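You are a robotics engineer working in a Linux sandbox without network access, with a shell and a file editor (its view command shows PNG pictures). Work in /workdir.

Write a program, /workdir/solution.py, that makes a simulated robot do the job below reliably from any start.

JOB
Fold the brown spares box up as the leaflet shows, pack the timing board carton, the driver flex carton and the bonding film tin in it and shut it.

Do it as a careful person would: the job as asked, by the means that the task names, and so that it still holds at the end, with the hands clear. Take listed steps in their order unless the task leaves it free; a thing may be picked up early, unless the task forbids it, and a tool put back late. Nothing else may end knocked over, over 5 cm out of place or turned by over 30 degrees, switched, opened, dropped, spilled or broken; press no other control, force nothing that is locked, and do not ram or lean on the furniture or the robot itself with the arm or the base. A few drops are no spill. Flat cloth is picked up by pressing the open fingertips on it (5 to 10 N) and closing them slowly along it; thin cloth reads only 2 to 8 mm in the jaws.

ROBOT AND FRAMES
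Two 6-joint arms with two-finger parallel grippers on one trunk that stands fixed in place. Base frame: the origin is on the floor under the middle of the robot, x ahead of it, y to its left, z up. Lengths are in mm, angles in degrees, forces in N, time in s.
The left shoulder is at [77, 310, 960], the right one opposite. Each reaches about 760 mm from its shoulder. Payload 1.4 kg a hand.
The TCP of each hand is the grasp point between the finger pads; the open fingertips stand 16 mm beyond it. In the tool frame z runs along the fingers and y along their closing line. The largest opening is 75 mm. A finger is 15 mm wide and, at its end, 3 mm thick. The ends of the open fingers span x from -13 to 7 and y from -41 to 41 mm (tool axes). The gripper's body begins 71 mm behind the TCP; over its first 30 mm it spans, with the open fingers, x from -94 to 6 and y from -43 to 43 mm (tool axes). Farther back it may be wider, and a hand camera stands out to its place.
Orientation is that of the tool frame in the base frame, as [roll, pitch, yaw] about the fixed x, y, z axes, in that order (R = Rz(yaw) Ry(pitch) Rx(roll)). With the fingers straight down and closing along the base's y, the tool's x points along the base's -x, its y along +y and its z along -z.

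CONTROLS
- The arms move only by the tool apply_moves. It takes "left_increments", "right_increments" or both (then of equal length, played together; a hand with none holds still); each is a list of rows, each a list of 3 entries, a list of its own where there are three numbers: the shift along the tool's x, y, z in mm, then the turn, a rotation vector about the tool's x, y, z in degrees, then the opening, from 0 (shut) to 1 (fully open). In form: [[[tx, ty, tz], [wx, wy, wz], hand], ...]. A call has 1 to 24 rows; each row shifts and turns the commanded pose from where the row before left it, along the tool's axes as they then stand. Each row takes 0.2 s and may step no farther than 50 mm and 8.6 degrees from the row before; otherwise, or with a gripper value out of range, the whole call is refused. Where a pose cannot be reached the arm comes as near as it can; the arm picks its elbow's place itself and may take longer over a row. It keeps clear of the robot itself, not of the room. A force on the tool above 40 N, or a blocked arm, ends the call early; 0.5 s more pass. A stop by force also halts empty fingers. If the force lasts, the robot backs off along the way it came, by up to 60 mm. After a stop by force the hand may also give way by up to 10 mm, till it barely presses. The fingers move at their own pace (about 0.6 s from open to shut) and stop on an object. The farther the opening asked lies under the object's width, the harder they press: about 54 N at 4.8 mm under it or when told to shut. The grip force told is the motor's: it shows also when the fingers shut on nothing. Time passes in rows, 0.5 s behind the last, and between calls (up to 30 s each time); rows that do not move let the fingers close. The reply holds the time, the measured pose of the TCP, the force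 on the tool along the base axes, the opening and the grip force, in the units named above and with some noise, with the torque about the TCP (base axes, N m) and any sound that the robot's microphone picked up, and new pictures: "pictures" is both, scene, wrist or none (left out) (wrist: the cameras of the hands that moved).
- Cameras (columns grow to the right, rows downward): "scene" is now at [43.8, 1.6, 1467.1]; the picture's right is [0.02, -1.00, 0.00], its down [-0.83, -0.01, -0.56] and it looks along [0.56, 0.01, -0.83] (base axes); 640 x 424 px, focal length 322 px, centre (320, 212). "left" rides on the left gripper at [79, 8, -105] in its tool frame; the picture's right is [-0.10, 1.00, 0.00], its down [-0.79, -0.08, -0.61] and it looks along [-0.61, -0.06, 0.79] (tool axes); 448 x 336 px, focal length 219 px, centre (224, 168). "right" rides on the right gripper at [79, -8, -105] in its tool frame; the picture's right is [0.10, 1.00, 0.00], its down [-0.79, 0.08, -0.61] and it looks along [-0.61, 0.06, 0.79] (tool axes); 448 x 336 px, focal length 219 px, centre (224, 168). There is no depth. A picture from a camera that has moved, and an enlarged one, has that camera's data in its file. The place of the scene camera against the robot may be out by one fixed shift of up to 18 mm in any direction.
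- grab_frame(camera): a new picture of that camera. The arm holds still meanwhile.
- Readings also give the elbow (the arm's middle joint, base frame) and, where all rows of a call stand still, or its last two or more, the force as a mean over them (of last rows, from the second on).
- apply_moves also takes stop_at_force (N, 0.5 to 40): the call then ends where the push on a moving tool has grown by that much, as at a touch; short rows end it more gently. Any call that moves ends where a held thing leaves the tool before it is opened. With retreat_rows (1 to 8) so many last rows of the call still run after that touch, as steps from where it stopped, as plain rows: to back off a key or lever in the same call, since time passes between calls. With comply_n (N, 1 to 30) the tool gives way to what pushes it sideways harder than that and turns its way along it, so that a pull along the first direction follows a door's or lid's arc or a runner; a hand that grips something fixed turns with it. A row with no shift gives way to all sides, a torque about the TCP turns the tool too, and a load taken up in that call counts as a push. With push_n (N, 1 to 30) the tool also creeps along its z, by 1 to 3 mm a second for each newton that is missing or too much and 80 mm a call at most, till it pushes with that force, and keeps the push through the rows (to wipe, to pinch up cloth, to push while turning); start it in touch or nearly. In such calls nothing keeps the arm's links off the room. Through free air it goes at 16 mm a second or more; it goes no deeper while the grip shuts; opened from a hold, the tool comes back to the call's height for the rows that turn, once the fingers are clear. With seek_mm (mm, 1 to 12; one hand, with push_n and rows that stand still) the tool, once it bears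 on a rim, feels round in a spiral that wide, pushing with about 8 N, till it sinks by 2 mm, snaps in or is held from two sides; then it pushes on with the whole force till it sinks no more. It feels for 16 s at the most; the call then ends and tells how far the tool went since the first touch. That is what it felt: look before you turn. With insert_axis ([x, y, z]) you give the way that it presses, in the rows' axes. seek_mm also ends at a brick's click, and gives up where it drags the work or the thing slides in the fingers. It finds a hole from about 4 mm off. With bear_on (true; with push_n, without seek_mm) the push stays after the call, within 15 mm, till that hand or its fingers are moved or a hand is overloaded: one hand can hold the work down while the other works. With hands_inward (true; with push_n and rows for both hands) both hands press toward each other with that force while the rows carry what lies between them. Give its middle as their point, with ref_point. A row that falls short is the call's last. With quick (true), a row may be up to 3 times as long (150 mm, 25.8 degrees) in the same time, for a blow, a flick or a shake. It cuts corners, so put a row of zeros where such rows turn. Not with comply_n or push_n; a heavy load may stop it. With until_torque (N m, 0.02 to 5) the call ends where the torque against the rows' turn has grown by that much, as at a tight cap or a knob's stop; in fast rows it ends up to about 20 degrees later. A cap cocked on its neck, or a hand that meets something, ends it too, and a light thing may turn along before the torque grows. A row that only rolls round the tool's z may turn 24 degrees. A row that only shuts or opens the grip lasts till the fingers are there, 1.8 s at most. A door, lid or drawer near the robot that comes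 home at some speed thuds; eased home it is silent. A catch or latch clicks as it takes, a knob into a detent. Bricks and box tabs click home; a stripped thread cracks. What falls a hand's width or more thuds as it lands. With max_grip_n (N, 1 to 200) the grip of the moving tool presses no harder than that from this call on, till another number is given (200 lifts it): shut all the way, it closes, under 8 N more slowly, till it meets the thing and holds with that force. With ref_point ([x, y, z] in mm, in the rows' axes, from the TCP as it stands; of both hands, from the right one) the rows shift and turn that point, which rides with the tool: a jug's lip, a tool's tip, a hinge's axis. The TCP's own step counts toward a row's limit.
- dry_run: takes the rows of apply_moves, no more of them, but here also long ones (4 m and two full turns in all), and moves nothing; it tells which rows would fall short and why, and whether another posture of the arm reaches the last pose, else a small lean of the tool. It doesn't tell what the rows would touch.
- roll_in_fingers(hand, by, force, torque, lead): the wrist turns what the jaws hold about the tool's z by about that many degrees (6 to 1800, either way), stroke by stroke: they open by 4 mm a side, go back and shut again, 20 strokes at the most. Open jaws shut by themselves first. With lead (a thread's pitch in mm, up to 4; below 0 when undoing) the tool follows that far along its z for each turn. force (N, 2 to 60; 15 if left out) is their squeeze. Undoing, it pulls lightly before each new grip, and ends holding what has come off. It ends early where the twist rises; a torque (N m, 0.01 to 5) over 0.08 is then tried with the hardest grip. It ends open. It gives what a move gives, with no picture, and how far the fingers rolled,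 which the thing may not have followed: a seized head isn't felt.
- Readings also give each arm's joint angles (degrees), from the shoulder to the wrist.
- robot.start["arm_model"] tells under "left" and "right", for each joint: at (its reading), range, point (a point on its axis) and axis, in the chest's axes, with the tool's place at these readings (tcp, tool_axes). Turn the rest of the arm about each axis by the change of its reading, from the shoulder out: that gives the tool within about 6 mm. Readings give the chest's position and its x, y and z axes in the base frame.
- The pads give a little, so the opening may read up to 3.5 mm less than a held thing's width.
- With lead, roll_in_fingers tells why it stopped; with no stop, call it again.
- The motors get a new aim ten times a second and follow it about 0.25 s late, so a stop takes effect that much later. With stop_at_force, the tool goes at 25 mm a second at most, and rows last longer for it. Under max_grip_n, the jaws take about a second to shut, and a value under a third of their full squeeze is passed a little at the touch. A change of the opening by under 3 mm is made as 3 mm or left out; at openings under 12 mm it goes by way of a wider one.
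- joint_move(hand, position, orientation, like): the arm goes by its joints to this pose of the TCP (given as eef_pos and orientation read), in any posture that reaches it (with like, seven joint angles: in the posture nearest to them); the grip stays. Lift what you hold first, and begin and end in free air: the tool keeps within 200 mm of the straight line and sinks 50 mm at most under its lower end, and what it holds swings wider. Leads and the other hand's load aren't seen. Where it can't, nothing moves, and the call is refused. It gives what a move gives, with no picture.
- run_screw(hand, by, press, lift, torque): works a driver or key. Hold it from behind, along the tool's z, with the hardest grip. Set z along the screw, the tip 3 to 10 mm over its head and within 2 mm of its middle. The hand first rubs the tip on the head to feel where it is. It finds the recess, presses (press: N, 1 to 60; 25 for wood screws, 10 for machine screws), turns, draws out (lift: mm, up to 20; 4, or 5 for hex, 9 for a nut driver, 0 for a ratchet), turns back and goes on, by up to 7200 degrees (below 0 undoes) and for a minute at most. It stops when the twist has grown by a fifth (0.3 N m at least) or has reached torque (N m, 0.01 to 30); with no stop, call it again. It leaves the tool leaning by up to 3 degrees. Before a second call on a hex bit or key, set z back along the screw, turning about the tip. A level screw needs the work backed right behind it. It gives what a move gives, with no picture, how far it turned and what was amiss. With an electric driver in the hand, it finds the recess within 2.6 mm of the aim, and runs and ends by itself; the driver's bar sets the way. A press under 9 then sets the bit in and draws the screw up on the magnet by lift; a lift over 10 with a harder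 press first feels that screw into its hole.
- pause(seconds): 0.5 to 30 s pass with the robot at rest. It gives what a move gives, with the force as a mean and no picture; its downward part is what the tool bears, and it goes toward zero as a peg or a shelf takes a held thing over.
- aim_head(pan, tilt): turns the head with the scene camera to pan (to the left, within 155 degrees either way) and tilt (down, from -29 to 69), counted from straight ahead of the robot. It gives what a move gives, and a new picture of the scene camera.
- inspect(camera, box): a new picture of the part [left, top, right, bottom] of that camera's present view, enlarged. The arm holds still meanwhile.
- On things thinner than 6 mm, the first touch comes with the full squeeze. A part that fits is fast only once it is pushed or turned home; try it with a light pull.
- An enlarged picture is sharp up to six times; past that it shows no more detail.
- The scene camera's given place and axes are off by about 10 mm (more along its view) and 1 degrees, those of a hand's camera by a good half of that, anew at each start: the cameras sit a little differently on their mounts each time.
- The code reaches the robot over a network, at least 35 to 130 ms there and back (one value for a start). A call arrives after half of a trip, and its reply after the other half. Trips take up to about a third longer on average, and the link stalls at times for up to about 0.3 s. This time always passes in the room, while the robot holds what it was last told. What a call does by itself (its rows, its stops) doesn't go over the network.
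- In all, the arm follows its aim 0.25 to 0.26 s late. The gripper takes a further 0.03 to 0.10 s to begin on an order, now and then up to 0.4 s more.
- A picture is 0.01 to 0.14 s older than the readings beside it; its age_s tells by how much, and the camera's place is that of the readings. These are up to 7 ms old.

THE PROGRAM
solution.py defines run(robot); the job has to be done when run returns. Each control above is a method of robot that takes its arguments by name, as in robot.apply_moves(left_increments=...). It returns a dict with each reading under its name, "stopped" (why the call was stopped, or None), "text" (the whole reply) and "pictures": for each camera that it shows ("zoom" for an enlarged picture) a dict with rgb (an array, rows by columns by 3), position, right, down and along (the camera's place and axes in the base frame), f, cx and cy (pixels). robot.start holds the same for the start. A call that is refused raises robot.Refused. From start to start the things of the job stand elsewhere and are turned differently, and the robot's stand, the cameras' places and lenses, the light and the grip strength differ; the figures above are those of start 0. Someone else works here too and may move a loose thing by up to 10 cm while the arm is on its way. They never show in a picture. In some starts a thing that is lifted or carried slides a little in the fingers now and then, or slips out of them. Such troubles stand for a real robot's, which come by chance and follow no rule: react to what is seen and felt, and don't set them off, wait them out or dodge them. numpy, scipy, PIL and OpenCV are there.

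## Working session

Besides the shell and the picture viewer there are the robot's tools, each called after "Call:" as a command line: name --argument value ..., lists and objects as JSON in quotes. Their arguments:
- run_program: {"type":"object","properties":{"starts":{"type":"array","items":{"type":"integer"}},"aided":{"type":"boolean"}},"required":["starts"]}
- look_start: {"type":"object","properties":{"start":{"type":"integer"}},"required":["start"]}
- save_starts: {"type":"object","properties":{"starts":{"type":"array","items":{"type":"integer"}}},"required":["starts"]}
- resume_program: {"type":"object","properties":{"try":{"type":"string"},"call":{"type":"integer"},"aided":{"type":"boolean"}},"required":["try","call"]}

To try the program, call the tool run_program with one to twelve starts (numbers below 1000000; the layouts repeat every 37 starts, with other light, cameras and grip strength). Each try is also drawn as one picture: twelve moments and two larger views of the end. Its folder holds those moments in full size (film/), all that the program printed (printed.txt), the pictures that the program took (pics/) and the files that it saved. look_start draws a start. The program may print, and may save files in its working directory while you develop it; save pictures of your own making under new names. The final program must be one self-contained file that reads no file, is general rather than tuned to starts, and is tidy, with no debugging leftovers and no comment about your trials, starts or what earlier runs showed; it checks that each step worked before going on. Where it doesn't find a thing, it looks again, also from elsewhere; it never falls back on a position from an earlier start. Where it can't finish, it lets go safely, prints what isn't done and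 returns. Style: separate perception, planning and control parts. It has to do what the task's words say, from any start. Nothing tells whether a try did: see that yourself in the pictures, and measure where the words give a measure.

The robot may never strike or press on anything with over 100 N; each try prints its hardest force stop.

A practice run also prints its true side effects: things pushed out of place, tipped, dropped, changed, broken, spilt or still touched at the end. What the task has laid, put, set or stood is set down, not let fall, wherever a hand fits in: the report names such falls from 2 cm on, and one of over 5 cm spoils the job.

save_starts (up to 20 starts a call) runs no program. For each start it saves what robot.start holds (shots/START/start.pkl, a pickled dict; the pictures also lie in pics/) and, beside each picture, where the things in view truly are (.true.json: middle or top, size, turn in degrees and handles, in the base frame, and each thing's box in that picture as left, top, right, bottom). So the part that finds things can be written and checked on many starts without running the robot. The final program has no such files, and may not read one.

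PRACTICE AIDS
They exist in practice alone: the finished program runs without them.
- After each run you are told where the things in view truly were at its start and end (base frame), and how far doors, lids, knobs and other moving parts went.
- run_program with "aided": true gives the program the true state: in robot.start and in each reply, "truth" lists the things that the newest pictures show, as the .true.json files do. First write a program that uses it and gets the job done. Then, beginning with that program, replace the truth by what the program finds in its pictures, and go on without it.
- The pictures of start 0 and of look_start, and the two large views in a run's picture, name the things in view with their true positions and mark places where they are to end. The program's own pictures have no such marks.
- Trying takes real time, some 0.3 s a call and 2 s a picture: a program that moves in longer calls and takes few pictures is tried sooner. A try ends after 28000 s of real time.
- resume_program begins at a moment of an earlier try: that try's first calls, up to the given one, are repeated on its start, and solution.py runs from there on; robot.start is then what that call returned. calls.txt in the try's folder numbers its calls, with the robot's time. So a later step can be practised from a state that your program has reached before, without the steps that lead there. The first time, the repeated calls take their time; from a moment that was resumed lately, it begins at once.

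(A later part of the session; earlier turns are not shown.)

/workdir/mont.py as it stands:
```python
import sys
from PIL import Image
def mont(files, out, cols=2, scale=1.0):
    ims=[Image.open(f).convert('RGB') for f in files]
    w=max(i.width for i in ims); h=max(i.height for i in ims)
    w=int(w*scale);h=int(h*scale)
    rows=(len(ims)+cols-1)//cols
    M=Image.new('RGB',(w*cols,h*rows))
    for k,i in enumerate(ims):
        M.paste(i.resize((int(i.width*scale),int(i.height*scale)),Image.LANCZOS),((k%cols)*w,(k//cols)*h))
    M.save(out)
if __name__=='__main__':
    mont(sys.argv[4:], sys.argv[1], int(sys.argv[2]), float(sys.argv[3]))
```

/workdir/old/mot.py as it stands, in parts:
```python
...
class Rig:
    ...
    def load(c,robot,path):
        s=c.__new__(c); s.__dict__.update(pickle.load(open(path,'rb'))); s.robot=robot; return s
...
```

```bash
cd /workdir; cat dev/h.py dev/ops.py
```

```text
import sys,pickle,time; sys.path.insert(0,'/workdir/src')
from job import *
np.set_printoptions(precision=1,suppress=True,linewidth=200)
SHORT={'left':'L','right':'R','front':'f','back':'b','ear':'ear','wall':'','side':'side'}
class Spy:
    def __init__(s,robot,n=0,truth=None):
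        s.robot=robot; s.start=robot.start; s.n=n; s.truth=truth or {}; s.Refused=robot.Refused; s.see(robot.start)
    def see(s,r):
        for t in r.get('truth',None) or []: s.truth[t['name'].replace('brown spares box ','')]=t
        ex=[f'{k}: {v}' for k,v in r.items() if k not in ('text','stopped','truth','pictures','clock','arm_model','taken') and not k.startswith(('left','right','chest','head','stops so far','stopped')) and 'of its own' not in k]
        if ex or r.get('stopped'): print('  !!',s.n,r.get('stopped') or '',ex)
        return r
    def __getattr__(s,name):
        def f(*a,**k):
            s.n+=1
            r=s.see(getattr(s.robot,name)(*a,**k))
            if 'left_joint angles' in r:
                with open('log.txt','a') as f:
                    f.write(f"{s.n} {name} t={r['clock']} rows={len(k.get('left_increments',k.get('right_increments',[])))} {ang(True)}\n")
                    for side,arm in J.arms.items():
                        if arm.hand+'_increments' in k or name!='apply_moves':
                            q=joint_angles(r,arm.hand); f.write(f"    {arm.hand} q{q} strain{arm.command-q} F{-np.array(r[arm.hand+'_contact_force'])} w{r[arm.hand+'_grip_width']}\n")
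                with open('text.txt','a') as f: f.write(f"--- {s.n}\n"+r['text'][:r['text'].find('truth')]+'\n')
            return r
        return f
def begin(robot,path=None):
    global J
    if path is None: J=Job(Spy(robot))
    else:
        J,n,truth=pickle.load(open('../'+path+'.pkl','rb')); J.rig.robot=Spy(robot,n,truth)
    return J
def save(name):
    sp=J.rig.robot; J.rig.robot=None; rp=J.rig.reply; J.rig.reply={k:v for k,v in rp.items() if k!='pictures'}
    pickle.dump((J,sp.n,sp.truth),open(name+'.pkl','wb')); J.rig.robot=sp; print('saved',name,'call',sp.n)
_LAST={}
def ang(full=False):
    return ' '.join(''.join(SHORT.get(w,w) for w in k.split())+'=%d'%round(t['now']) for k,t in J.rig.robot.truth.items() if 'now' in t and abs(t['now'])>0.7 and (full or abs(t['now']-_LAST.get(k,0))>1.5 or 'side' not in k and 'ear' not in k) and not (not full and _LAST.update({k:t['now']})))
def tbox():
    t=J.rig.robot.truth['brown spares box']; return np.array([*t['centre'],t['yaw'],t['tilt']])
def tip(side,pt=TIP): return apply(inverse(J.box)@J.arms[side].pose,pt)
def frc(side): return -J.box[:3,:3].T@J.rig.force(side)
def rep(tag,*sides):
    print(tag,*[f'{tip(s,J.arms[s].goal.point)} F{frc(s)} w{J.rig.reply[HANDS[s]+"_grip_width"]:.1f}' for s in sides],ang(),tbox())
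def zoom(name,half=130,at=(0,0,20)):
    v=J.rig.close_view(apply(J.box,np.array(at)+np.array([[-half,0,0],[half,0,0]]))); cv2.imwrite(f'z_{name}.png',v.rgb[...,::-1]); keep(name,v); return v
def keep(name,v): pickle.dump((v,J.box,dict(J.rig.robot.truth),[a.pose for a in J.arms.values()]),open(f'v_{name}.pkl','wb'))
def snap(name,side):
    v=J.rig.hand_view(side); cv2.imwrite(f'z_{name}.png',v.rgb[...,::-1]); keep(name,v); return v

def ctip(C,s): return apply(inverse(C)@J.arms[s].pose,TIP)
def crep(tag,C,*sides):
    print(tag,*[f'{ctip(C,s)} F{-C[:3,:3].T@J.rig.force(s)}' for s in sides],ang(),tbox()[[0,1,3,4]])
def pick(s,make,opts):
    o=[(ease(J.arms[s],[x.pose for x in make(f)],J.arms[s].chain.zero)[0],f) for f in opts]; print('  ease',HANDS[s],[(round(float(m),1),f) for m,f in o]); return max(o)[1]
def choose(make,opts,cost=lambda o:0):
    o=[(min(ease(J.arms[x[0]],[y.pose for y in make(*x[1:])],J.arms[x[0]].chain.zero)[0],14)-cost(x),x) for x in opts]
    m,x=max(o); print('  choice',round(float(m),1),x); return x

def _segd(a,b,c,d):
    t=np.linspace(0,1,12)[:,None]; P=a+(b-a)*t; Q=c+(d-c)*t
    return np.linalg.norm(P[:,None]-Q[None],axis=2).min()
def _caps(ch,q):
    pose,p,ax=ch.links(q); T=lambda v:apply(pose,v)
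    return [(p[2],p[3],45),(p[3],p[4],55),(p[4],p[5],50),(p[5],T([-44,0,-96]),47),(T([-21,0,-70]),T([0,0,0]),16),(T([79,0,-105]),T([30,0,-120]),18)]
def gap(ql,qr):
    A=_caps(J.arms[LEFT].chain,ql);B=_caps(J.arms[RIGHT].chain,qr)
    G=np.array([[_segd(a[0],a[1],b[0],b[1])-a[2]-b[2] for b in B] for a in A])
    return round(G.min()),tuple(map(int,np.unravel_index(G.argmin(),G.shape)))
def cgap(): return gap(J.arms[LEFT].command,J.arms[RIGHT].command)
from h import *
SIDES=(LEFT,RIGHT)
def look(j,rim=SPINE_RIM):
    j.park(*[s for s in SIDES if length(j.arms[s].aim[:3,3]-parking_pose(s,j.table)[:3,3])>5] or [LEFT]); j.rig.scene_view(); sh=j.find_again(rim,); print('look %.2f'%sh,j.box[:2,3],round(yaw_of(j.box),1),ang(),tbox()[[0,1,3,4]])
def jrep(tag,j,s,K,finger=OUTER):
    a=j.arms[s]; R=(inverse(K.crease)@a.pose)[:3,:3]
    print(' ',tag,K.place(a.pose,finger,j.rig.width(s)),'tilt %.0f w %.1f'%(np.degrees(np.arctan2(R[0,2],-R[2,2])),j.rig.width(s)),'F',-K.crease[:3,:3].T@j.rig.force(s),ang(),tbox()[[0,1,3,4]],cgap())
def holder(j,s,spot,away,lean=30):
    place=apply(j.box,[*spot,CARD]); a=j.box[:3,:3]@np.r_[away,0]/length(away)
    def make(hd,l): return [Step(tool_at(rot(np.cross(Z,a),l)@upright(rot(Z,hd)@a),place))]
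    _,hd,l=choose(make,[(s,hd,lean) for hd in (90,-90,45,-45,0)],lambda x:abs(abs(x[1])-90)/15)
    return make(hd,l)[0].pose
def press_steps(pose,push):
    return [Step(shift(Z*5)@pose,0,point=TIP),Step(shift(Z*-3)@pose),Step(pose,push=push)]
def unpress_steps(pose,up=50):
    return [Step(shift(Z*-2)@pose,push=np.zeros(3)),Step(shift(Z*up)@pose)]
def fold(j,s,name,L,spot,along=0,d=24,end=(-22,20),lo=30,push=6):
    g=j.rig; C=j.box@crease_frame(name,along); out=C[:3,0]
    def make(f,l):
        K=Jaws(C,f,l); return [K.step(INNER,-d,CARD,-4,75),K.step(INNER,-d,CARD,24,60),K.step(OUTER,L+8,0,-lo,50),K.step(OUTER,*end,-lo,50)]
    _,f,lean=choose(make,[(s,f,l) for f in (1,-1) for l in (0,15,-15)],lambda x:abs(x[2])/2)
    K=Jaws(C,f,lean); H=holder(j,-s,spot,-(j.box[:3,:3].T@out)[:2])
    j.go({s:K.step(INNER,-d,20,-4,75).pose,-s:shift(Z*55-70*out)@H},None,height=65)
    g.move_both({s:[K.step(INNER,-d,9,-4,75)],-s:[Step(opening=0)]}); g.settle(s,within=2)
    g.move(s,K.step(INNER,-d,0,-4,75),K.step(INNER,-d,CARD,-4,75,(0,-14)),stride=4); jrep('down',j,s,K)
    w=d+L
    g.move(s,K.step(INNER,-d,CARD,-4,w,(0,-14),w-14),max_grip_n=6); w=g.width(s); jrep('closed',j,s,K)
    g.move(s,K.step(INNER,-d,CARD,-3,w,(-3,-21),w-18),max_grip_n=14)
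    g.move(s,K.step(INNER,-d,CARD,24,w-6,(-3,-21),w-18),turn=6); jrep('lifted',j,s,K)
    g.move(s,K.step(INNER,-d,CARD,22,75,(0,-12)),K.step(INNER,-d,CARD+6,10,75),K.step(OUTER,L+12,8,-lo,60),turn=6)
    w=42
    g.move_both({s:[K.step(OUTER,L+10,4,-lo,w)],-s:[Step(shift(Z*12)@H)]}); jrep('ready',j,s,K)
    g.move(-s,*press_steps(H,3*out-20*Z),stride=4)
    g.move(s,K.step(OUTER,L+8,-1,-lo,w),K.step(OUTER,L-3,-1,-lo,w,(-push,0)),stride=5); jrep('touch',j,s,K)
    g.move(s,K.step(OUTER,.8*L,8,-lo,w,(-push,1)),K.step(OUTER,.5*L,.45*L,-8,w,(-push,0)),stride=5); jrep('scooped',j,s,K)
    g.move(s,K.step(OUTER,0,.55*L,3,w,(-push+1,0)),stride=8); jrep('upright',j,s,K)
    g.move(s,K.step(OUTER,*end,-3,w,(-push-1,-3)),stride=8); jrep('over',j,s,K)
    g.move(s,K.step(OUTER,12,30,-5,w),K.step(OUTER,30,60,-10,w),stride=10); jrep('off',j,s,K)
    g.move(-s,Step(push=-Z*8),*unpress_steps(H),stride=50)
def ears(j,side,ts=76,e=17,r=36):
    g=j.rig; s=side; a=j.arms[s]
    H=holder(j,-s,(-s*50,0),(-s,0)); first=True
    for name,end in (('back ear',1),('front ear',-1)):
        def E(phi,opening=0,out=0,push=0):
            flat=tool_at(np.column_stack([-end*Y,np.cross(-side*X,-end*Y),-side*X]),np.array([side*(129.7-e+out),end*(65.8+r),CARD/2]))
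            P=j.box@panel_poses({('side',side):ts,(name,side):phi})[name,side]
            return Step(P@flat,opening,P[:3,2]*push,TIP)
        ok=[p for p in range(0,161,5) if ease(a,[E(p).pose],a.chain.zero)[0]>3]; p0,top=ok[0],ok[-1]; print(name,side,p0,top)
        if first:
            j.go({s:E(p0,out=35).pose,-s:shift(Z*50)@H},None,height=65); g.move_both({s:[E(p0,60,out=35)],-s:[Step(opening=0)]})
            g.move(-s,*press_steps(H,-12*Z),stride=10); first=False
        else: j.go({s:E(p0,out=35).pose},60,height=65)
        g.move(s,E(p0,60),stride=10); g.move(s,E(p0,0),max_grip_n=25); w=g.width(s); print('  pinched',w,ang())
        g.move(s,*[E(p,push=1) for p in np.linspace(p0,top,22)[1:]],turn=7.5); print('  top',g.width(s),ang(),tbox())
        g.move(s,*[E(p) for p in np.linspace(top,85,11)[1:]],turn=7.5)
        g.move(s,E(85,18),E(85,18),E(85,18,out=45),stride=12); print('  off',ang(),tbox())
    g.move(-s,*unpress_steps(H),stride=50)
def prise(j,s,K,L,d=24,P=22,lat=2,S=11,tilt=24):
    g=j.rig
    g.move(s,K.step(INNER,-d,9,-3,75)); g.settle(s,within=2)
    g.move(s,K.step(INNER,-d,0,-3,75),K.step(INNER,-d,CARD,-3,75,(0,-P)),stride=4); jrep('down',j,s,K)
    w=d+L
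    g.move(s,K.step(INNER,-d,CARD,-3,w,(0,-P),w-14),max_grip_n=S); w=g.width(s); jrep('closed',j,s,K)
    g.move(s,K.step(INNER,-d,CARD,3,w,(-lat,-P),w-14),K.step(INNER,-d,CARD,tilt,w-6,(-lat,-P),w-14),turn=6); jrep('lifted',j,s,K)
    g.move(s,K.step(INNER,-d,CARD,tilt-2,75,(0,-12)),K.step(INNER,-d,CARD+8,10,75),turn=6)
def lean_pose(place,heading,lean_to,lean):
    return tool_at(rot(np.cross(Z,lean_to),lean)@upright(heading),place)
def hold_pose(j,spot,heading,lean_to,lean):
    B=j.box[:3,:3]; return lean_pose(apply(j.box,[*spot,CARD]),B@rot(Z,heading)@X,B@rot(Z,lean_to)@X,lean)
def raise_front(j,s=RIGHT,lo=20,f=-1,hold=((-15,10),225,135,32)):
    g=j.rig; B=j.box[:3,:3]; a=j.arms[s]
    K=Jaws(j.box@crease_frame('top',f*18),f,0); F=Jaws(j.box@crease_frame('front',f*5),f,0); out=F.crease[:3,0]
    H=hold_pose(j,*hold)
    j.go({s:K.step(INNER,-21,20,-3,75).pose,-s:shift(Z*70+B@(-s*150*X+30*Y))@H},75,height=75)
    prise(j,s,K,48.5,d=21,tilt=29); w=42
    g.move_both({s:[F.step(OUTER,102,14,-lo,60),F.step(OUTER,100,4,-lo,w)],-s:[Step(shift(Z*60)@H,0),Step(shift(Z*12)@H)]}); jrep('ready',j,s,F)
    g.move(-s,*press_steps(H,3*out-20*Z),stride=4)
    g.move(s,F.step(OUTER,99,-1,-lo,w),F.step(OUTER,92,-1,-lo,w,(-6,0)),stride=5); jrep('touch',j,s,F)
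    g.move(s,F.step(OUTER,88,12,-lo,w,(-6,3)),F.step(OUTER,76,38,-lo,w,(-5,1)),stride=6); jrep('scooped',j,s,F)
    g.move(s,F.step(OUTER,47,62,-12,w,(-3,0)),F.step(OUTER,10,74,-8,w,(-3,0)),stride=8); jrep('upright',j,s,F)
    g.move(s,F.step(OUTER,-10,72,-8,w,(-4,-2)),stride=8); jrep('over',j,s,F)
    g.move(s,F.step(OUTER,25,90,-8,w),F.step(OUTER,45,110,-8,w),stride=10); jrep('off',j,s,F)
    return F,H
def roll(j,F,H,s=RIGHT,t=-8):
    g=j.rig
    g.move(s,F.step(INNER,75,105,t,0),F.step(INNER,72,58,t,0),stride=15)
    g.move(s,F.step(INNER,35,68,t,0,(-3,0)),F.step(INNER,3,80,t,0,(-4,0)),stride=8); jrep('r up',j,s,F,INNER)
    g.move(s,F.step(INNER,-20,72,t,0,(-5,-3)),F.step(INNER,-31,55,t,0,(-2,-6)),stride=6); jrep('r over',j,s,F,INNER)
    g.move(-s,Step(push=-Z*8),*unpress_steps(H,70),Step(shift(Z*70+j.box[:3,:3]@(-s*120*X))@H),stride=50)
    g.move(s,F.step(INNER,-32,50,8,0,(0,-6)),F.step(INNER,-32,46,8,48,(0,-6)),stride=6); jrep('r open',j,s,F,INNER); zoom('open')
    g.move(s,F.step(INNER,-29,30,0,40,(2,-6)),stride=5); jrep('r down',j,s,F,INNER)
    g.move(s,F.step(INNER,-25,16,0,30,(2,-3)),stride=5); jrep('r down2',j,s,F,INNER); zoom('down')
    g.move(s,F.step(0,-3,14,0,0),max_grip_n=30); jrep('r shut',j,s,F,INNER)
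    g.move(s,F.step(0,-3,14,0,0),max_grip_n=200); jrep('r shut2',j,s,F,INNER)
def slide(j,s,grip,target,opening=40):
    """grip: tool pose in the box frame"""
    g=j.rig; up=shift(-Z*45)
    j.go({s:j.box@grip@up},opening,height=65); g.move(s,Step(j.box@grip,point=TIP),stride=12); g.move(s,Step(opening=0),max_grip_n=25); print('slide w',g.width(s))
    g.move(s,*[Step(slid(j.box,target,p)@grip) for p in np.linspace(0,1,6)[1:]],stride=12,turn=4); j.box=target
    g.move(s,Step(opening=opening),Step(),Step(),Step(j.box@grip@up),stride=12)
def side_grip(side,ts=72,facing=-1):
    flat=tool_at(np.column_stack([facing*Y,np.cross(-side*X,facing*Y),-side*X]),np.array([side*(131.7-22),0,CARD/2]))
    return panel_poses({('side',side):ts})['side',side]@flat
```

```bash
cd /workdir; cat src/see.py; cat dev/fake.py; cat dev/e18.py dev/e19.py dev/e20.py; ls runs/044*
```

```text
from blank import *

# =============================================================================
# Perception
# =============================================================================


class View:
    """A picture with its camera."""

    def __init__(self, picture):
        self.rgb = np.asarray(picture['rgb'])
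        self.focal = picture['f']
        self.centre = np.array([picture['cx'], picture['cy']]) - 0.5
        self.pose = frame(orthonormal(picture['right'], picture['down'], picture['along']), picture['position'])
        colours = self.rgb.astype(np.float32)
        self.brown = cv2.GaussianBlur(colours[..., 0] - colours[..., 2], (0, 0), 0.7)
        dark = ndimage.binary_opening(self.rgb.max(2) < 70, iterations=3)
        self.robot = ndimage.binary_dilation(dark, iterations=4).astype(np.float32)

    def project(self, points, camera=None):
        seen = apply(inverse(self.pose if camera is None else camera), points)
        return self.centre + self.focal * seen[..., :2] / np.maximum(seen[..., 2:], 1)

    def plan(self, image, xs, ys, height):
        """The image as seen from straight above, on a level plane."""
        x, y = np.meshgrid(xs, ys, indexing='ij')
        pixels = self.project(np.stack([x, y, np.full_like(x, height)], -1)).astype(np.float32)
        return cv2.remap(image, pixels[..., 0], pixels[..., 1], cv2.INTER_LINEAR)


def sample(image, pixels, outside=np.nan):
    return ndimage.map_coordinates(image, [pixels[..., 1], pixels[..., 0]], order=1, cval=outside)


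def card_mask(view):
    """Where the picture has the colour of the card."""
    red, green, blue = cv2.GaussianBlur(view.rgb.astype(np.float32), (0, 0), 0.8).transpose(2, 0, 1) + 1
    warm = np.log(red / blue)
    lit = green > 45
    warm -= np.median(warm[lit])
    return (lit & (warm > 0.3) & (green > blue) & (red > green)).astype(np.float32)


def search_blank(view, height):
    """The pose of the flat blank whose outline best matches the card colour, and how much of it is seen."""
    cell, reach = 5.0, 320.0
    xs, ys = np.arange(-200, 1100, cell), np.arange(-900, 900, cell)
    card = view.plan(card_mask(view), xs, ys, height)
    size = int(2 * reach / cell) + 1
    best = (-np.inf, None, 0.0)
    for yaw in range(0, 360, 3):
        shape = np.zeros((size, size), np.uint8)
        for panel in PANELS.values():
            corners = (panel.outline @ rot(Z, yaw)[:2, :2].T + reach) / cell
            cv2.fillPoly(shape, [np.int32(corners[:, ::-1] * 16)], 1, shift=4)
        cover = cv2.matchTemplate(card, np.float32(shape), cv2.TM_CCORR)
        row, column = np.unravel_index(cover.argmax(), cover.shape)
        if cover.max() > best[0]:
            pose = frame(rot(Z, yaw), [xs[row] + reach, ys[column] + reach, height])
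            best = (cover.max(), pose, cover.max() / shape.sum())
    return best[1:]


def rim_hits(view, rim, camera, reach):
    """Where the card ends in the picture near each rim point: pixels, normals there, and which were found."""
    pixels = view.project(rim.points, camera)
    tangents = view.project(rim.points + rim.tangents, camera) - pixels
    normals = np.c_[tangents[:, 1], -tangents[:, 0]] / (np.linalg.norm(tangents, axis=1)[:, None] + 1e-9)
    normals *= np.sign((normals * (view.project(rim.points + rim.normals, camera) - pixels)).sum(1))[:, None]
    offsets = np.arange(-reach - 1, reach + 1.01, 0.5)
    profiles = sample(view.brown, pixels[:, None] + offsets[None, :, None] * normals[:, None])
    drops = np.nan_to_num(profiles[:, :-4] - profiles[:, 4:])
    peak = np.clip(drops.argmax(1), 1, drops.shape[1] - 2)
    before, at, after = (drops[np.arange(len(peak)), peak + k] for k in (-1, 0, 1))
    fine = np.clip(0.5 * (before - after) / np.minimum(before - 2 * at + after, -1e-6), -1, 1)
    hits = pixels + (offsets[peak + 2] + 0.5 * fine)[:, None] * normals
    found = np.isfinite(profiles).all(1) & (at > 8) & (at >= before) & (at >= after)
    found &= sample(view.robot, hits, 1) < 0.1
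    return hits, normals, found & ~(rim.narrow & (reach > 3))


def fit_rim(view, rim, camera, move, damping, reaches):
    """Moves the camera, given in the box frame, till the rim lies on the card's edges in the picture.

    Returns the camera's pose, the covariance of the move's numbers, and how many points fit.
    """
    for reach in reaches:
        hits, normals, found = rim_hits(view, rim, camera, reach)
        if found.sum() < 15:
            return camera, None, 0

        def misses(change):
            return ((view.project(rim.points[found], move(camera, change)) - hits[found]) * normals[found]).sum(1)

        change = np.zeros(len(damping))
        for turn in range(8):
            miss = misses(change)
            slopes = np.array([(misses(change + step) - miss) / 1e-3 for step in np.eye(len(change)) * 1e-3]).T
            weights = 1 / (1 + (miss / max(0.3, 0.5 * reach * 0.7 ** turn)) ** 2) ** 2
            information = slopes.T @ (slopes * weights[:, None]) + np.diag(damping) * (0.001 if reach < 7 else 0.03)
            change -= np.linalg.solve(information, slopes.T @ (weights * miss))
        fitting = int((np.abs(misses(change)) < 1).sum())
        camera = move(camera, change)
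    return camera, np.linalg.inv(information), fitting


def locate_camera(view, box, reaches=(30, 20, 12, 8, 5, 3, 2, 2)):
    """The true pose of the camera from the flat blank in its picture, its covariance, and how many points fit."""
    camera, covariance, fitting = fit_rim(view, BLANK_RIM, inverse(box) @ view.pose,
                                          lambda pose, twist: pose @ nudge(twist), [1, 1, 1, 9, 9, 9], reaches)
    return box @ camera, covariance, fitting


def locate_box(view, box, rim, reaches=(20, 12, 8, 5, 3, 2, 2)):
    """The pose of the box on the table, near a guess, and the share of the rim that fits."""
    def slide(pose, change):
        return frame(rot(Z, change[2]), [*change[:2], 0]) @ pose

    camera, _, fitting = fit_rim(view, rim, inverse(box) @ view.pose, slide, [1, 1, 4], reaches)
    return view.pose @ inverse(camera), fitting / len(rim.points)
"""Kinematic stand-in for the robot: margins only."""
import h
from h import *
import ctl
class FakeRobot:
    truth={'brown spares box':dict(centre=[0,0,0],yaw=0,tilt=0)}; n=0
    def pause(s,**k): pass
class FakeRig(Rig):
    worst=None
    def play(self,paths,**o):
        for k in range(max(map(len,paths.values()))):
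            for side,path in paths.items():
                a=self.arms[side]; st=path[min(k,len(path)-1)]; a.command=a.command_for(st)
                a.reading=a.command-(a.lead+a.trim+a.chain.torques(st.angles,st.point,st.push)/STIFFNESS)
                self.reply[a.hand+'_grip_width']=float(st.opening)
                for q in (a.command,a.reading):
                    m=np.minimum(q-a.chain.low,a.chain.high-q); self.low('joint'+a.hand[0],round(m.min(),1),int(m.argmin())); self.low('elbow'+a.hand[0],round(q[2]),0)
                    p=a.chain.pose(q); self.low('trunk',round(min(length(np.maximum(apply(p,c)[::2]-TRUNK_CORNER,0))-r for c,r in HAND_BALLS)),a.hand[0])
                self.low('strain',-round(np.abs(a.command-a.reading)[3:].max()),a.hand[0])
            L,R=self.arms[LEFT],self.arms[RIGHT]
            self.low('gap',*min(gap(L.command,R.command),gap(L.reading,R.reading),gap(L.command,R.reading),gap(L.reading,R.command)))
            self.rows+=1
        self.calls+=1
    def low(self,k,v,who):
        if k not in self.worst or v<self.worst[k][0]: self.worst[k]=(v,who,self.calls)
    def settle(self,*a,**k): pass
    def report(self,tag=''):
        print(tag,' '.join(f'{k}={float(v):.0f}:{w}@{c}'.replace(', ',',') for k,(v,w,c) in sorted(self.worst.items())),'t≈%.0f'%(self.rows*.2+self.calls*.7)); self.reset()
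    def reset(self): self.worst={}; self.rows=0; self.calls=0
def fake(path='../runs/042_start12/B.pkl'):
    j,n,t=pickle.load(open(path,'rb')); h.J=j
    j.rig.__class__=FakeRig; j.rig.robot=FakeRobot(); j.rig.reset(); j.table=740.
    for a in j.arms.values(): a.mount=np.eye(4); a.offsets*=0
    return j
def pose(j,x,y,yaw): j.box=frame(rot(Z,yaw),[x,y,j.table]); return j.box
from ops import *
def run(robot):
    j=begin(robot,'042_start12/B'); g=j.rig
    F,H=raise_front(j); zoom('front'); j.F,j.H=F,H; save('front')
    roll(j,F,H); save('shut'); s=RIGHT
    g.move(s,F.step(0,-3,14,0,40),F.step(0,-3,14,0,40),F.step(0,-3,70,0,40)); look(j,LID_RIM); zoom('tray'); save('tray')
from ops import *
import re
def run(robot):
    j=begin(robot,'038_start12/ears'); g=j.rig; rng=np.random.default_rng(1); out=[]
    L,R=j.arms[LEFT],j.arms[RIGHT]
    for hd,lt,ln,pl in ((180,90,30,(400,40,880)),(90,60,25,(420,30,880)),(135,0,0,(380,20,880)),(225,120,20,(380,30,880))):
        H=lean_pose(np.array(pl,float),rot(Z,hd)@X,rot(Z,lt)@X,ln)
        j.go({LEFT:H},0 if hd!=135 else 75)
        n=0
        while n<40:
            T=lean_pose(np.array(pl)+[rng.uniform(-110,110),rng.uniform(-20,20),rng.uniform(-50,50)],rot(Z,rng.uniform(150,330))@X,rot(Z,rng.uniform(0,360))@X,rng.uniform(0,30))
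            poses=[shift([0,-y,0])@T for y in np.linspace(345,0,24)]
            qs=[];q=R.command
            for p in poses:
                q=R.chain.solve(p,q)
                if q is None: break
                qs.append(q)
            if len(qs)<16: continue
            poses=[R.chain.pose(R.command)]+poses[:len(qs)]
            tw=[twist_of(inverse(a)@b) for a,b in zip(poses,poses[1:])]
            r=g.robot.robot.dry_run(right_increments=[[t[:3].tolist(),t[3:].tolist(),1.0] for t in tw]); g.robot.n+=1
            out.append((L.command.copy(),L.reading.copy(),qs,r['text'])); n+=1
    pickle.dump((out,L.chain,R.chain),open('probe.pkl','wb')); print(out[0][3][:600]); print(out[1][3][:600])
from ops import *
def run(robot):
    j=begin(robot,'042_start12/B'); g=j.rig; s=RIGHT
    for S,lat,P in ((11,2,22),):
        K=Jaws(j.box@crease_frame('top',0),-s,0); d=21; L=48.5
        j.go({s:K.step(INNER,-d,20,-4,75).pose},75,height=75)
        g.move(s,K.step(INNER,-d,9,-4,75)); g.settle(s,within=2)
        g.move(s,K.step(INNER,-d,0,-4,75),K.step(INNER,-d,CARD,-4,75,(0,-14)),stride=4); jrep('down',j,s,K)
        w=d+L
        g.move(s,K.step(INNER,-d,CARD,-4,w,(0,-14),w-14),max_grip_n=6); w=g.width(s); jrep('closed',j,s,K)
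        g.move(s,K.step(INNER,-d,CARD,-3,w,(-lat,-P),w-18),max_grip_n=S); jrep('set',j,s,K)
        for t in (5,13,21,29):
            g.move(s,K.step(INNER,-d,CARD,t,w-t/5,(-lat,-P),w-18),turn=4.1); jrep('t%d'%t,j,s,K)
        g.move(s,K.step(INNER,-d,CARD,27,75,(0,-12)),K.step(INNER,-d,CARD+8,10,75),turn=6); jrep('off',j,s,K)
calls.txt
film
film.png
front.pkl
log.txt
pics
printed.txt
shut.pkl
solution.py
text.txt
tray.pkl
v_down.pkl
v_front.pkl
v_open.pkl
v_tray.pkl
z_down.png
z_front.png
z_open.png
z_tray.png
```

View /workdir/start0/pics/000_scene.png

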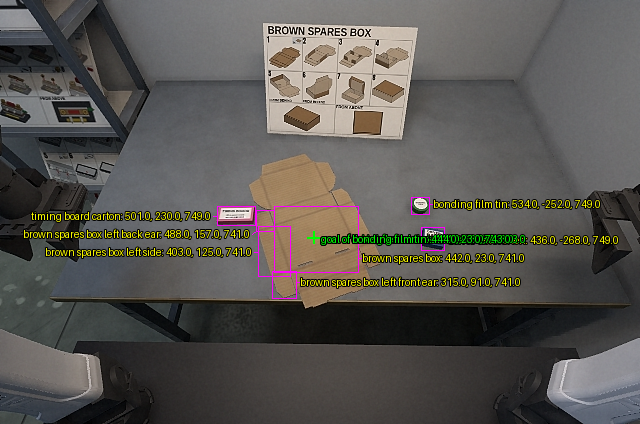

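```bash
cd /workdir; python3 mont.py tmp/m.png 2 1.0 runs/044*/z_front.png runs/044*/z_open.png runs/044*/z_down.png runs/044*/z_tray.png; cat runs/044*/printed.txt | cut -c1-260; ls old pics tmp | head -80
```

```text
  down [54.6 -0.1] tilt -3 w 74.4 F [  4.6   0.9 -17.8] Lfear=83 Lside=69 Rfear=83 Rside=70 Lbear=71 Rbear=77 [411. -24. -47.   0.] (201, (4, 1))
  closed [51.8 -1.1] tilt -2 w 66.9 F [ -1.1   0.9 -24.1]  [409. -25. -47.   0.] (195, (4, 1))
  lifted [38.6 34.9] tilt 31 w 58.8 F [ -4.7   0.5 -23.8] top=28 inner=17 [410. -25. -47.   0.] (81, (4, 5))
  ready [102.6   1.8] tilt -19 w 41.4 F [-1.   0.2 -1. ] top=8 inner=2 [410. -25. -47.   0.] (141, (4, 4))
  touch [94.4  0. ] tilt -20 w 42.0 F [-8.6 -0.1 -5.4] top=7 inner=2 [410. -24. -47.   0.] (116, (3, 4))
  scooped [61.1 46.4] tilt -23 w 41.7 F [-4.8  0.6  0.4] f=20 top=30 inner=16 [410. -24. -47.   0.] (114, (2, 4))
  upright [ 3.2 76.1] tilt -10 w 41.7 F [-3.  -0.9 -1.4] f=76 top=24 inner=11 [410. -24. -47.   0.] (67, (2, 4))
  over [-23.3  72.1] tilt -11 w 41.7 F [-4.7 -0.7 -0.6] f=96 top=25 inner=10 Lfear=108 Rfear=108 [410. -24. -47.   0.] (45, (1, 4))
  off [ 46.1 110.8] tilt -8 w 41.4 F [1.3 0.4 0.7] f=47 top=13 inner=5 Lfear=83 Rfear=83 [410. -24. -47.   0.] (127, (1, 4))
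saved front call 162
  r up [-11.8  82.2] tilt -12 w 0.0 F [-5.   1.  -0.3] f=92 top=17 inner=6 Lfear=96 Lside=68 Rfear=96 [410. -25. -47.   0.] (73, (1, 4))
  r over [-44.8  60.6] tilt -11 w 0.0 F [-1.9  0.4 -5.2] f=102 top=42 inner=18 Lfear=134 Rfear=133 Rside=68 [410. -25. -47.   0.] (59, (3, 4))
  r open [-54.1  56.9] tilt 3 w 48.0 F [ 2.7  1.  -7.4] f=102 top=50 inner=18 Lfear=142 Lside=70 Rfear=142 Rside=70 [416. -18. -47.   0.] (79, (4, 5))
  r down [-51.8  55.9] tilt -6 w 39.6 F [  1.4  -1.4 -12.1] f=103 top=50 inner=18 [413. -21. -47.   0.] (92, (4, 5))
  r down2 [-52.1  54.7] tilt -6 w 30.9 F [ -2.5  -1.7 -20.1] f=103 top=51 inner=19 Lfear=145 Lside=72 Rfear=145 Rside=72 [413. -21. -47.   0.] (82, (4, 5))
  r shut [-46.5  53.6] tilt -9 w 12.9 F [  0.1  -0.1 -11.2] f=102 top=55 inner=15 [414. -19. -47.   0.] (83, (4, 5))
  r shut2 [-40.4  52.7] tilt -9 w 0.0 F [ 0.5 -0.2 -9.9] f=101 top=56 inner=14 [415. -19. -47.   0.] (83, (4, 5))
saved shut call 173
look 0.75 [427.8 -15.5] -47.8 f=59 top=29 inner=7 Lfear=83 Lside=68 Rfear=83 Rside=69 [414. -19. -47.   0.]
saved tray call 179
old:
e1.py
e2.py
e3.py
e4.py
e5.py
e6.py
e7.py
e8.py
kin.py
mot.py
t1.py
t2.py
t3.py
t4.py
t5.py
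t6.py
vis.py

pics:

tmp:
a.png
b.png
leaf.png
m.png
rect.png
s00.png
s01.png
s02.png
s03.png
s04.png
s05.png
s06.png
s07.png
s08.png
s09.png
s10.png
s11.png
s12.png
s13.png
s14.png
s15.png
s16.png
s17.png
s18.png
s19.png
```

View /workdir/tmp/m.png

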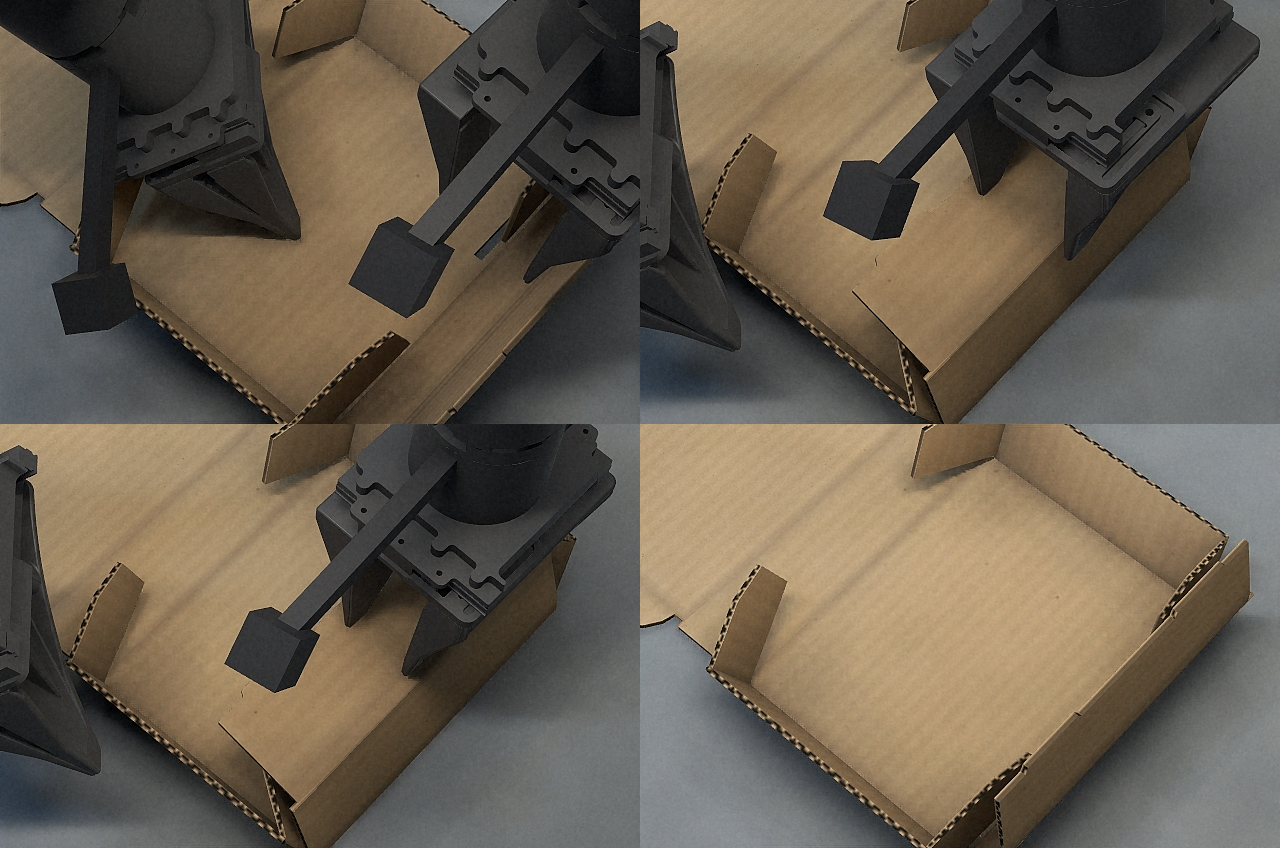

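View /workdir/tmp/leaf.png

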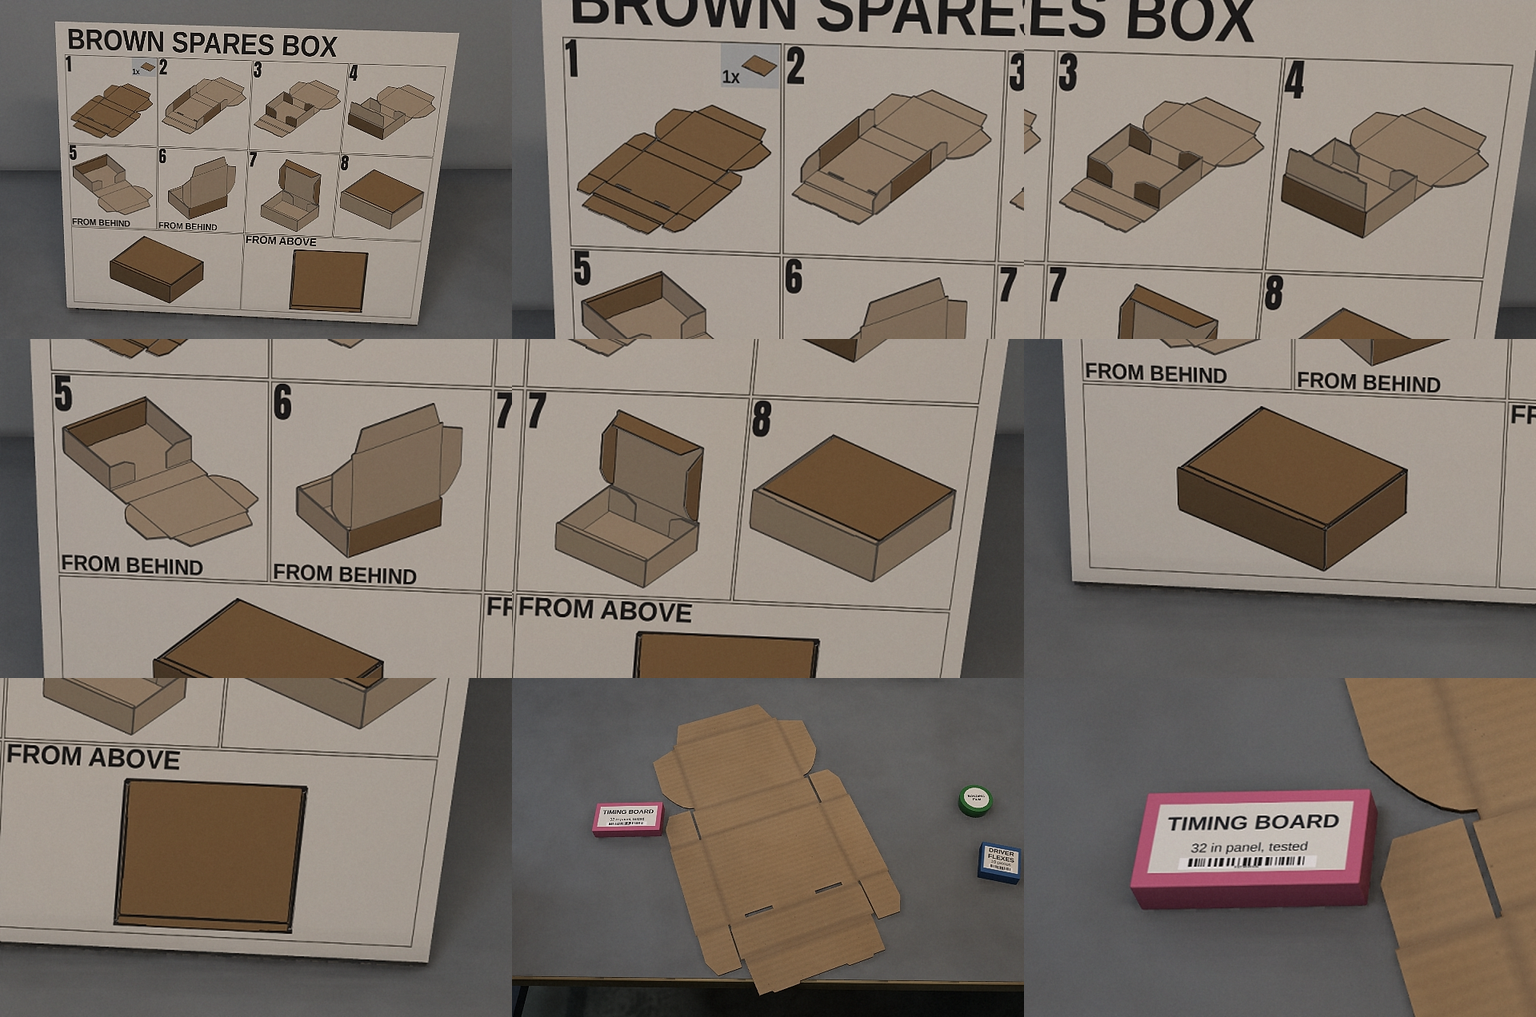

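```bash
cd /workdir; python3 - <<'E'
import json,glob
f=sorted(glob.glob('shots/12/pics/*scene*.true.json'))[0]
for t in json.load(open(f)): print(json.dumps(t)[:700])
E
tail -30 runs/044*/text.txt | cut -c1-300
```

```text
"time_s"
"things"
left joints allow a turn about the tool's z of: [90.0, -160.0]
right joints allow a turn about the tool's z of: [160.0, -80.0]
chest position: [-0.0, 0.1, 959.9]
chest axes: [[1.0, 0.0, 0.0], [0.0, 1.0, 0.0], [0.0, 0.0, 1.0]]
head pan, tilt: [-6.8, 61.0
--- 176
clock: 356.1
left_eef_pos: [240.3, 434.2, 958.8]
left_orientation: [-179.0, -1.9, 178.7]
left_contact_force: [0.3, 0.1, -0.7]
left_mean force: [0.04, -0.35, -1.02]
left_moment: [-0.01, -0.02, 0.0]
left_grip_width: 0.0
left_grip_force: 0.0
left_joint angles: [-30.6, -0.2, 0.0, 110.0, 72.4, 90.2, -31.9]
left_elbow: [75.9, 310.1, 1224.2]
right_eef_pos: [247.8, -450.6, 960.9]
right_orientation: [-179.3, 2.6, -178.8]
right_contact_force: [0.5, -0.1, -0.8]
right_mean force: [0.99, -0.65, 0.48]
right_moment: [0.0, -0.02, -0.05]
right_grip_width: 39.9
right_grip_force: 0.0
right_joint angles: [-33.4, -1.3, 0.0, 109.9, 68.9, 89.1, -34.5]
right_elbow: [72.2, -308.0, 1224.1]
left joints allow a turn about the tool's z of: [90.0, -160.0]
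right joints allow a turn about the tool's z of: [160.0, -80.0]
chest position: [-0.0, 0.1, 959.9]
chest axes: [[1.0, 0.0, 0.0], [0.0, 1.0, 0.0], [0.0, 0.0, 1.0]]
head pan, tilt: [-6.8, 61.0
```

```bash
cd /workdir; grep -l -E "side=1(3[7-9]|4[0-9])" runs/*/printed.txt runs/*/log.txt; grep -h -E "side=(1(3[7-9]|4[0-9])|7[5-9]|8[0-2])" runs/*/printed.txt | cut -c1-200 | head -20; python3 - <<'E'
import json,glob
f=sorted(glob.glob('shots/12/pics/*scene*.true.json'))[0]
for t in json.load(open(f))['things']: print(json.dumps(t)[:420])
E
```

```text
runs/032_start12/printed.txt
runs/033_start12/printed.txt
runs/032_start12/log.txt
runs/033_start12/log.txt
140 2.4 [-29.4   2.4  22.6] F[-0.  -1.5 -8.8] Lfear=-2 Lside=137 Lbear=-2 [395.  15. -92.   0.]
top [-27.8  -2.   25.8] F[-1.8 -2.  -8.3] Lfear=-3 Lside=138 Lbear=-3 [399.  21. -92.   0.]
top [-30.3  -6.3  25.8] F[-0.3  0.3 -8.3] Lfear=-9 Lside=140 Lbear=-9 [405.  23. -91.   0.]
10 s [ 7.2 -6.5 33.4] F[ 0.7  0.2 -0.7] Lfear=-1 Lside=75 Lbear=-1 [415.  21. -91.   0.]
off [21.2  0.3 69.2] F[-0.2 -0.1  3. ] Lfear=-1 Lside=75 Lbear=-1 [415.  21. -91.   0.]
0.9234449760765551 Lfear=-1 Lside=75 Lbear=-1
squeeze 67.8 [10.7  6.2  3.5] F[ -0.5   1.9 -19.2] Lfear=-1 Lside=75 Lbear=-1 [415.  20. -91.   0.]
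tilt 60.9 [ 4.6  5.4 19.4] F[ -2.1   2.2 -22.2] Lfear=-1 Lside=75 Rside=42 Lbear=-1 [415.  20. -91.   0.]
open [14.1  5.8 45.3] F[ 2.4 -2.6  1. ] Lfear=-1 Lside=75 Rside=16 Lbear=-1 [415.  20. -91.   0.]
0.9043062200956937 Lfear=-1 Lside=75 Rside=16 Lbear=-1
  scooped [ 9.7 21.2] tilt -11 w 42.6 F [-5.2 -3.  -0.9] Lside=76 [394.  23. -92.   0.]
  pinched 2.1 Lfear=-1 Lside=69 Rfear=-1 Rside=76 Lbear=-1
  top 2.4 Lfear=-1 Lside=69 Rfear=-1 Rside=76 Lbear=-1 Rbear=150 [393.  27. 741. -93.   0.]
  pinched 2.4 Lfear=-1 Lside=69 Rfear=15 Rside=77 Lbear=-1 Rbear=77
  top 2.4 Lfear=-1 Lside=69 Rfear=160 Rside=76 Lbear=-1 Rbear=77 [393.  26. 741. -93.   0.]
  pinched 2.4 Lfear=-1 Lside=76 Rfear=83 Rside=70 Rbear=77
  top 2.4 Lfear=-1 Lside=76 Rfear=83 Rside=70 Lbear=140 Rbear=77 [392.  26. 742. -92.   0.]
  pinched 2.4 Lfear=30 Lside=75 Rfear=83 Rside=70 Lbear=71 Rbear=77
  top 2.4 Lfear=160 Lside=76 Rfear=83 Rside=70 Lbear=71 Rbear=77 [392.  27. 742. -92.   0.]
  lifted [18.1 26.2] tilt 27 w 46.5 F [ -7.5  -1.7 -22.9] top=1 Lfear=96 Lside=78 [413.  -6. -41.   0.] (52, (3, 1))
{"name": "brown spares box", "centre": [407.0, 56.0, 741.0], "size": [173.0, 138.0, 3.0], "yaw": -94.0, "tilt": 0, "foot_top_z": [740.0, 743.0], "box": [239, 194, 310, 243]}
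{"name": "timing board carton", "centre": [461.0, 271.0, 749.0], "size": [92.0, 46.0, 18.0], "yaw": -92.0, "tilt": 0, "foot_top_z": [740.0, 758.0], "box": [172, 196, 209, 216]}
{"name": "brown spares box inside", "top": [408.0, 56.0, 743.0], "size": [146.0, 101.0], "yaw": -94.0}
{"name": "driver flex carton", "centre": [341.0, -255.0, 749.0], "size": [50.0, 46.0, 18.0], "yaw": -70.0, "tilt": 0, "foot_top_z": [740.0, 758.0], "box": [386, 215, 414, 240]}
{"name": "bonding film tin", "centre": [511.0, -257.0, 749.0], "size": [46.0, 46.0, 18.0], "yaw": -98.0, "tilt": 0, "foot_top_z": [740.0, 758.0], "box": [378, 164, 396, 181]}
{"name": "brown spares box front wall", "centre": [315.0, 63.0, 741.0], "moves": "turns", "axis": [0.07, 1.0, 0.0], "pivot": [338.0, 61.0, 741.0], "now": -0.0, "shut_open": [90.0, 0.0], "box": [237, 241, 311, 261]}
{"name": "brown spares box wall top", "centre": [289.0, 65.0, 741.0], "moves": "turns", "axis": [0.07, 1.0, 0.0], "pivot": [293.0, 64.0, 741.0], "now": -0.0, "shut_open": [90.0, 0.0], "box": [239, 258, 309, 263]}
{"name": "brown spares box inner wall", "centre": [264.0, 66.0, 741.0], "handles": [[250.0, 68.0, 741.0]], "moves": "turns", "axis": [0.07, 1.0, 0.0], "pivot": [286.0, 65.0, 741.0], "now": 0.0, "shut_open": [90.0, 0.0], "box": [238, 261, 309, 282]}
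{"name": "brown spares box left front ear", "centre": [321.0, 172.0, 741.0], "handles": [[298.0, 164.0, 741.0]], "moves": "turns", "axis": [0.07, 1.0, 0.0], "pivot": [349.0, 170.0, 741.0], "now": -0.0, "shut_open": [90.0, 0.0], "box": [220, 242, 239, 265]}
{"name": "brown spares box left side", "centre": [415.0, 165.0, 741.0], "moves": "turns", "axis": [1.0, -0.07, 0.0], "pivot": [413.0, 142.0, 741.0], "now": 0.0, "shut_open": [90.0, 0.0], "box": [222, 196, 244, 242]}
{"name": "brown spares box right front ear", "centre": [304.0, -46.0, 741.0], "handles": [[283.0, -40.0, 741.0]], "moves": "turns", "axis": [0.07, 1.0, 0.0], "pivot": [333.0, -49.0, 741.0], "now": -0.0, "shut_open": [90.0, 0.0], "box": [311, 239, 328, 262]}
{"name": "brown spares box right side", "centre": [398.0, -53.0, 741.0], "moves": "turns", "axis": [-1.0, 0.07, 0.0], "pivot": [400.0, -30.0, 741.0], "now": 0.0, "shut_open": [90.0, 0.0], "box": [309, 194, 328, 240]}
{"name": "brown spares box back wall", "centre": [498.0, 49.0, 741.0], "moves": "turns", "axis": [-0.07, -1.0, 0.0], "pivot": [475.0, 51.0, 741.0], "now": -0.0, "shut_open": [90.0, 0.0], "box": [245, 180, 309, 195]}
{"name": "brown spares box left back ear", "centre": [506.0, 158.0, 741.0], "handles": [[524.0, 147.0, 741.0]], "moves": "turns", "axis": [-0.07, -1.0, 0.0], "pivot": [480.0, 160.0, 741.0], "now": 0.0, "shut_open": [90.0, 0.0], "box": [228, 189, 244, 197]}
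{"name": "brown spares box right back ear", "centre": [489.0, -60.0, 741.0], "handles": [[509.0, -57.0, 741.0]], "moves": "turns", "axis": [-0.07, -1.0, 0.0], "pivot": [464.0, -59.0, 741.0], "now": 0.0, "shut_open": [90.0, 0.0], "box": [310, 178, 325, 195]}
{"name": "brown spares box lid", "centre": [584.0, 43.0, 741.0], "moves": "turns", "axis": [-0.07, -1.0, 0.0], "pivot": [520.0, 47.0, 741.0], "now": 0.0, "shut_open": [90.0, 0.0], "box": [249, 144, 308, 181]}
```

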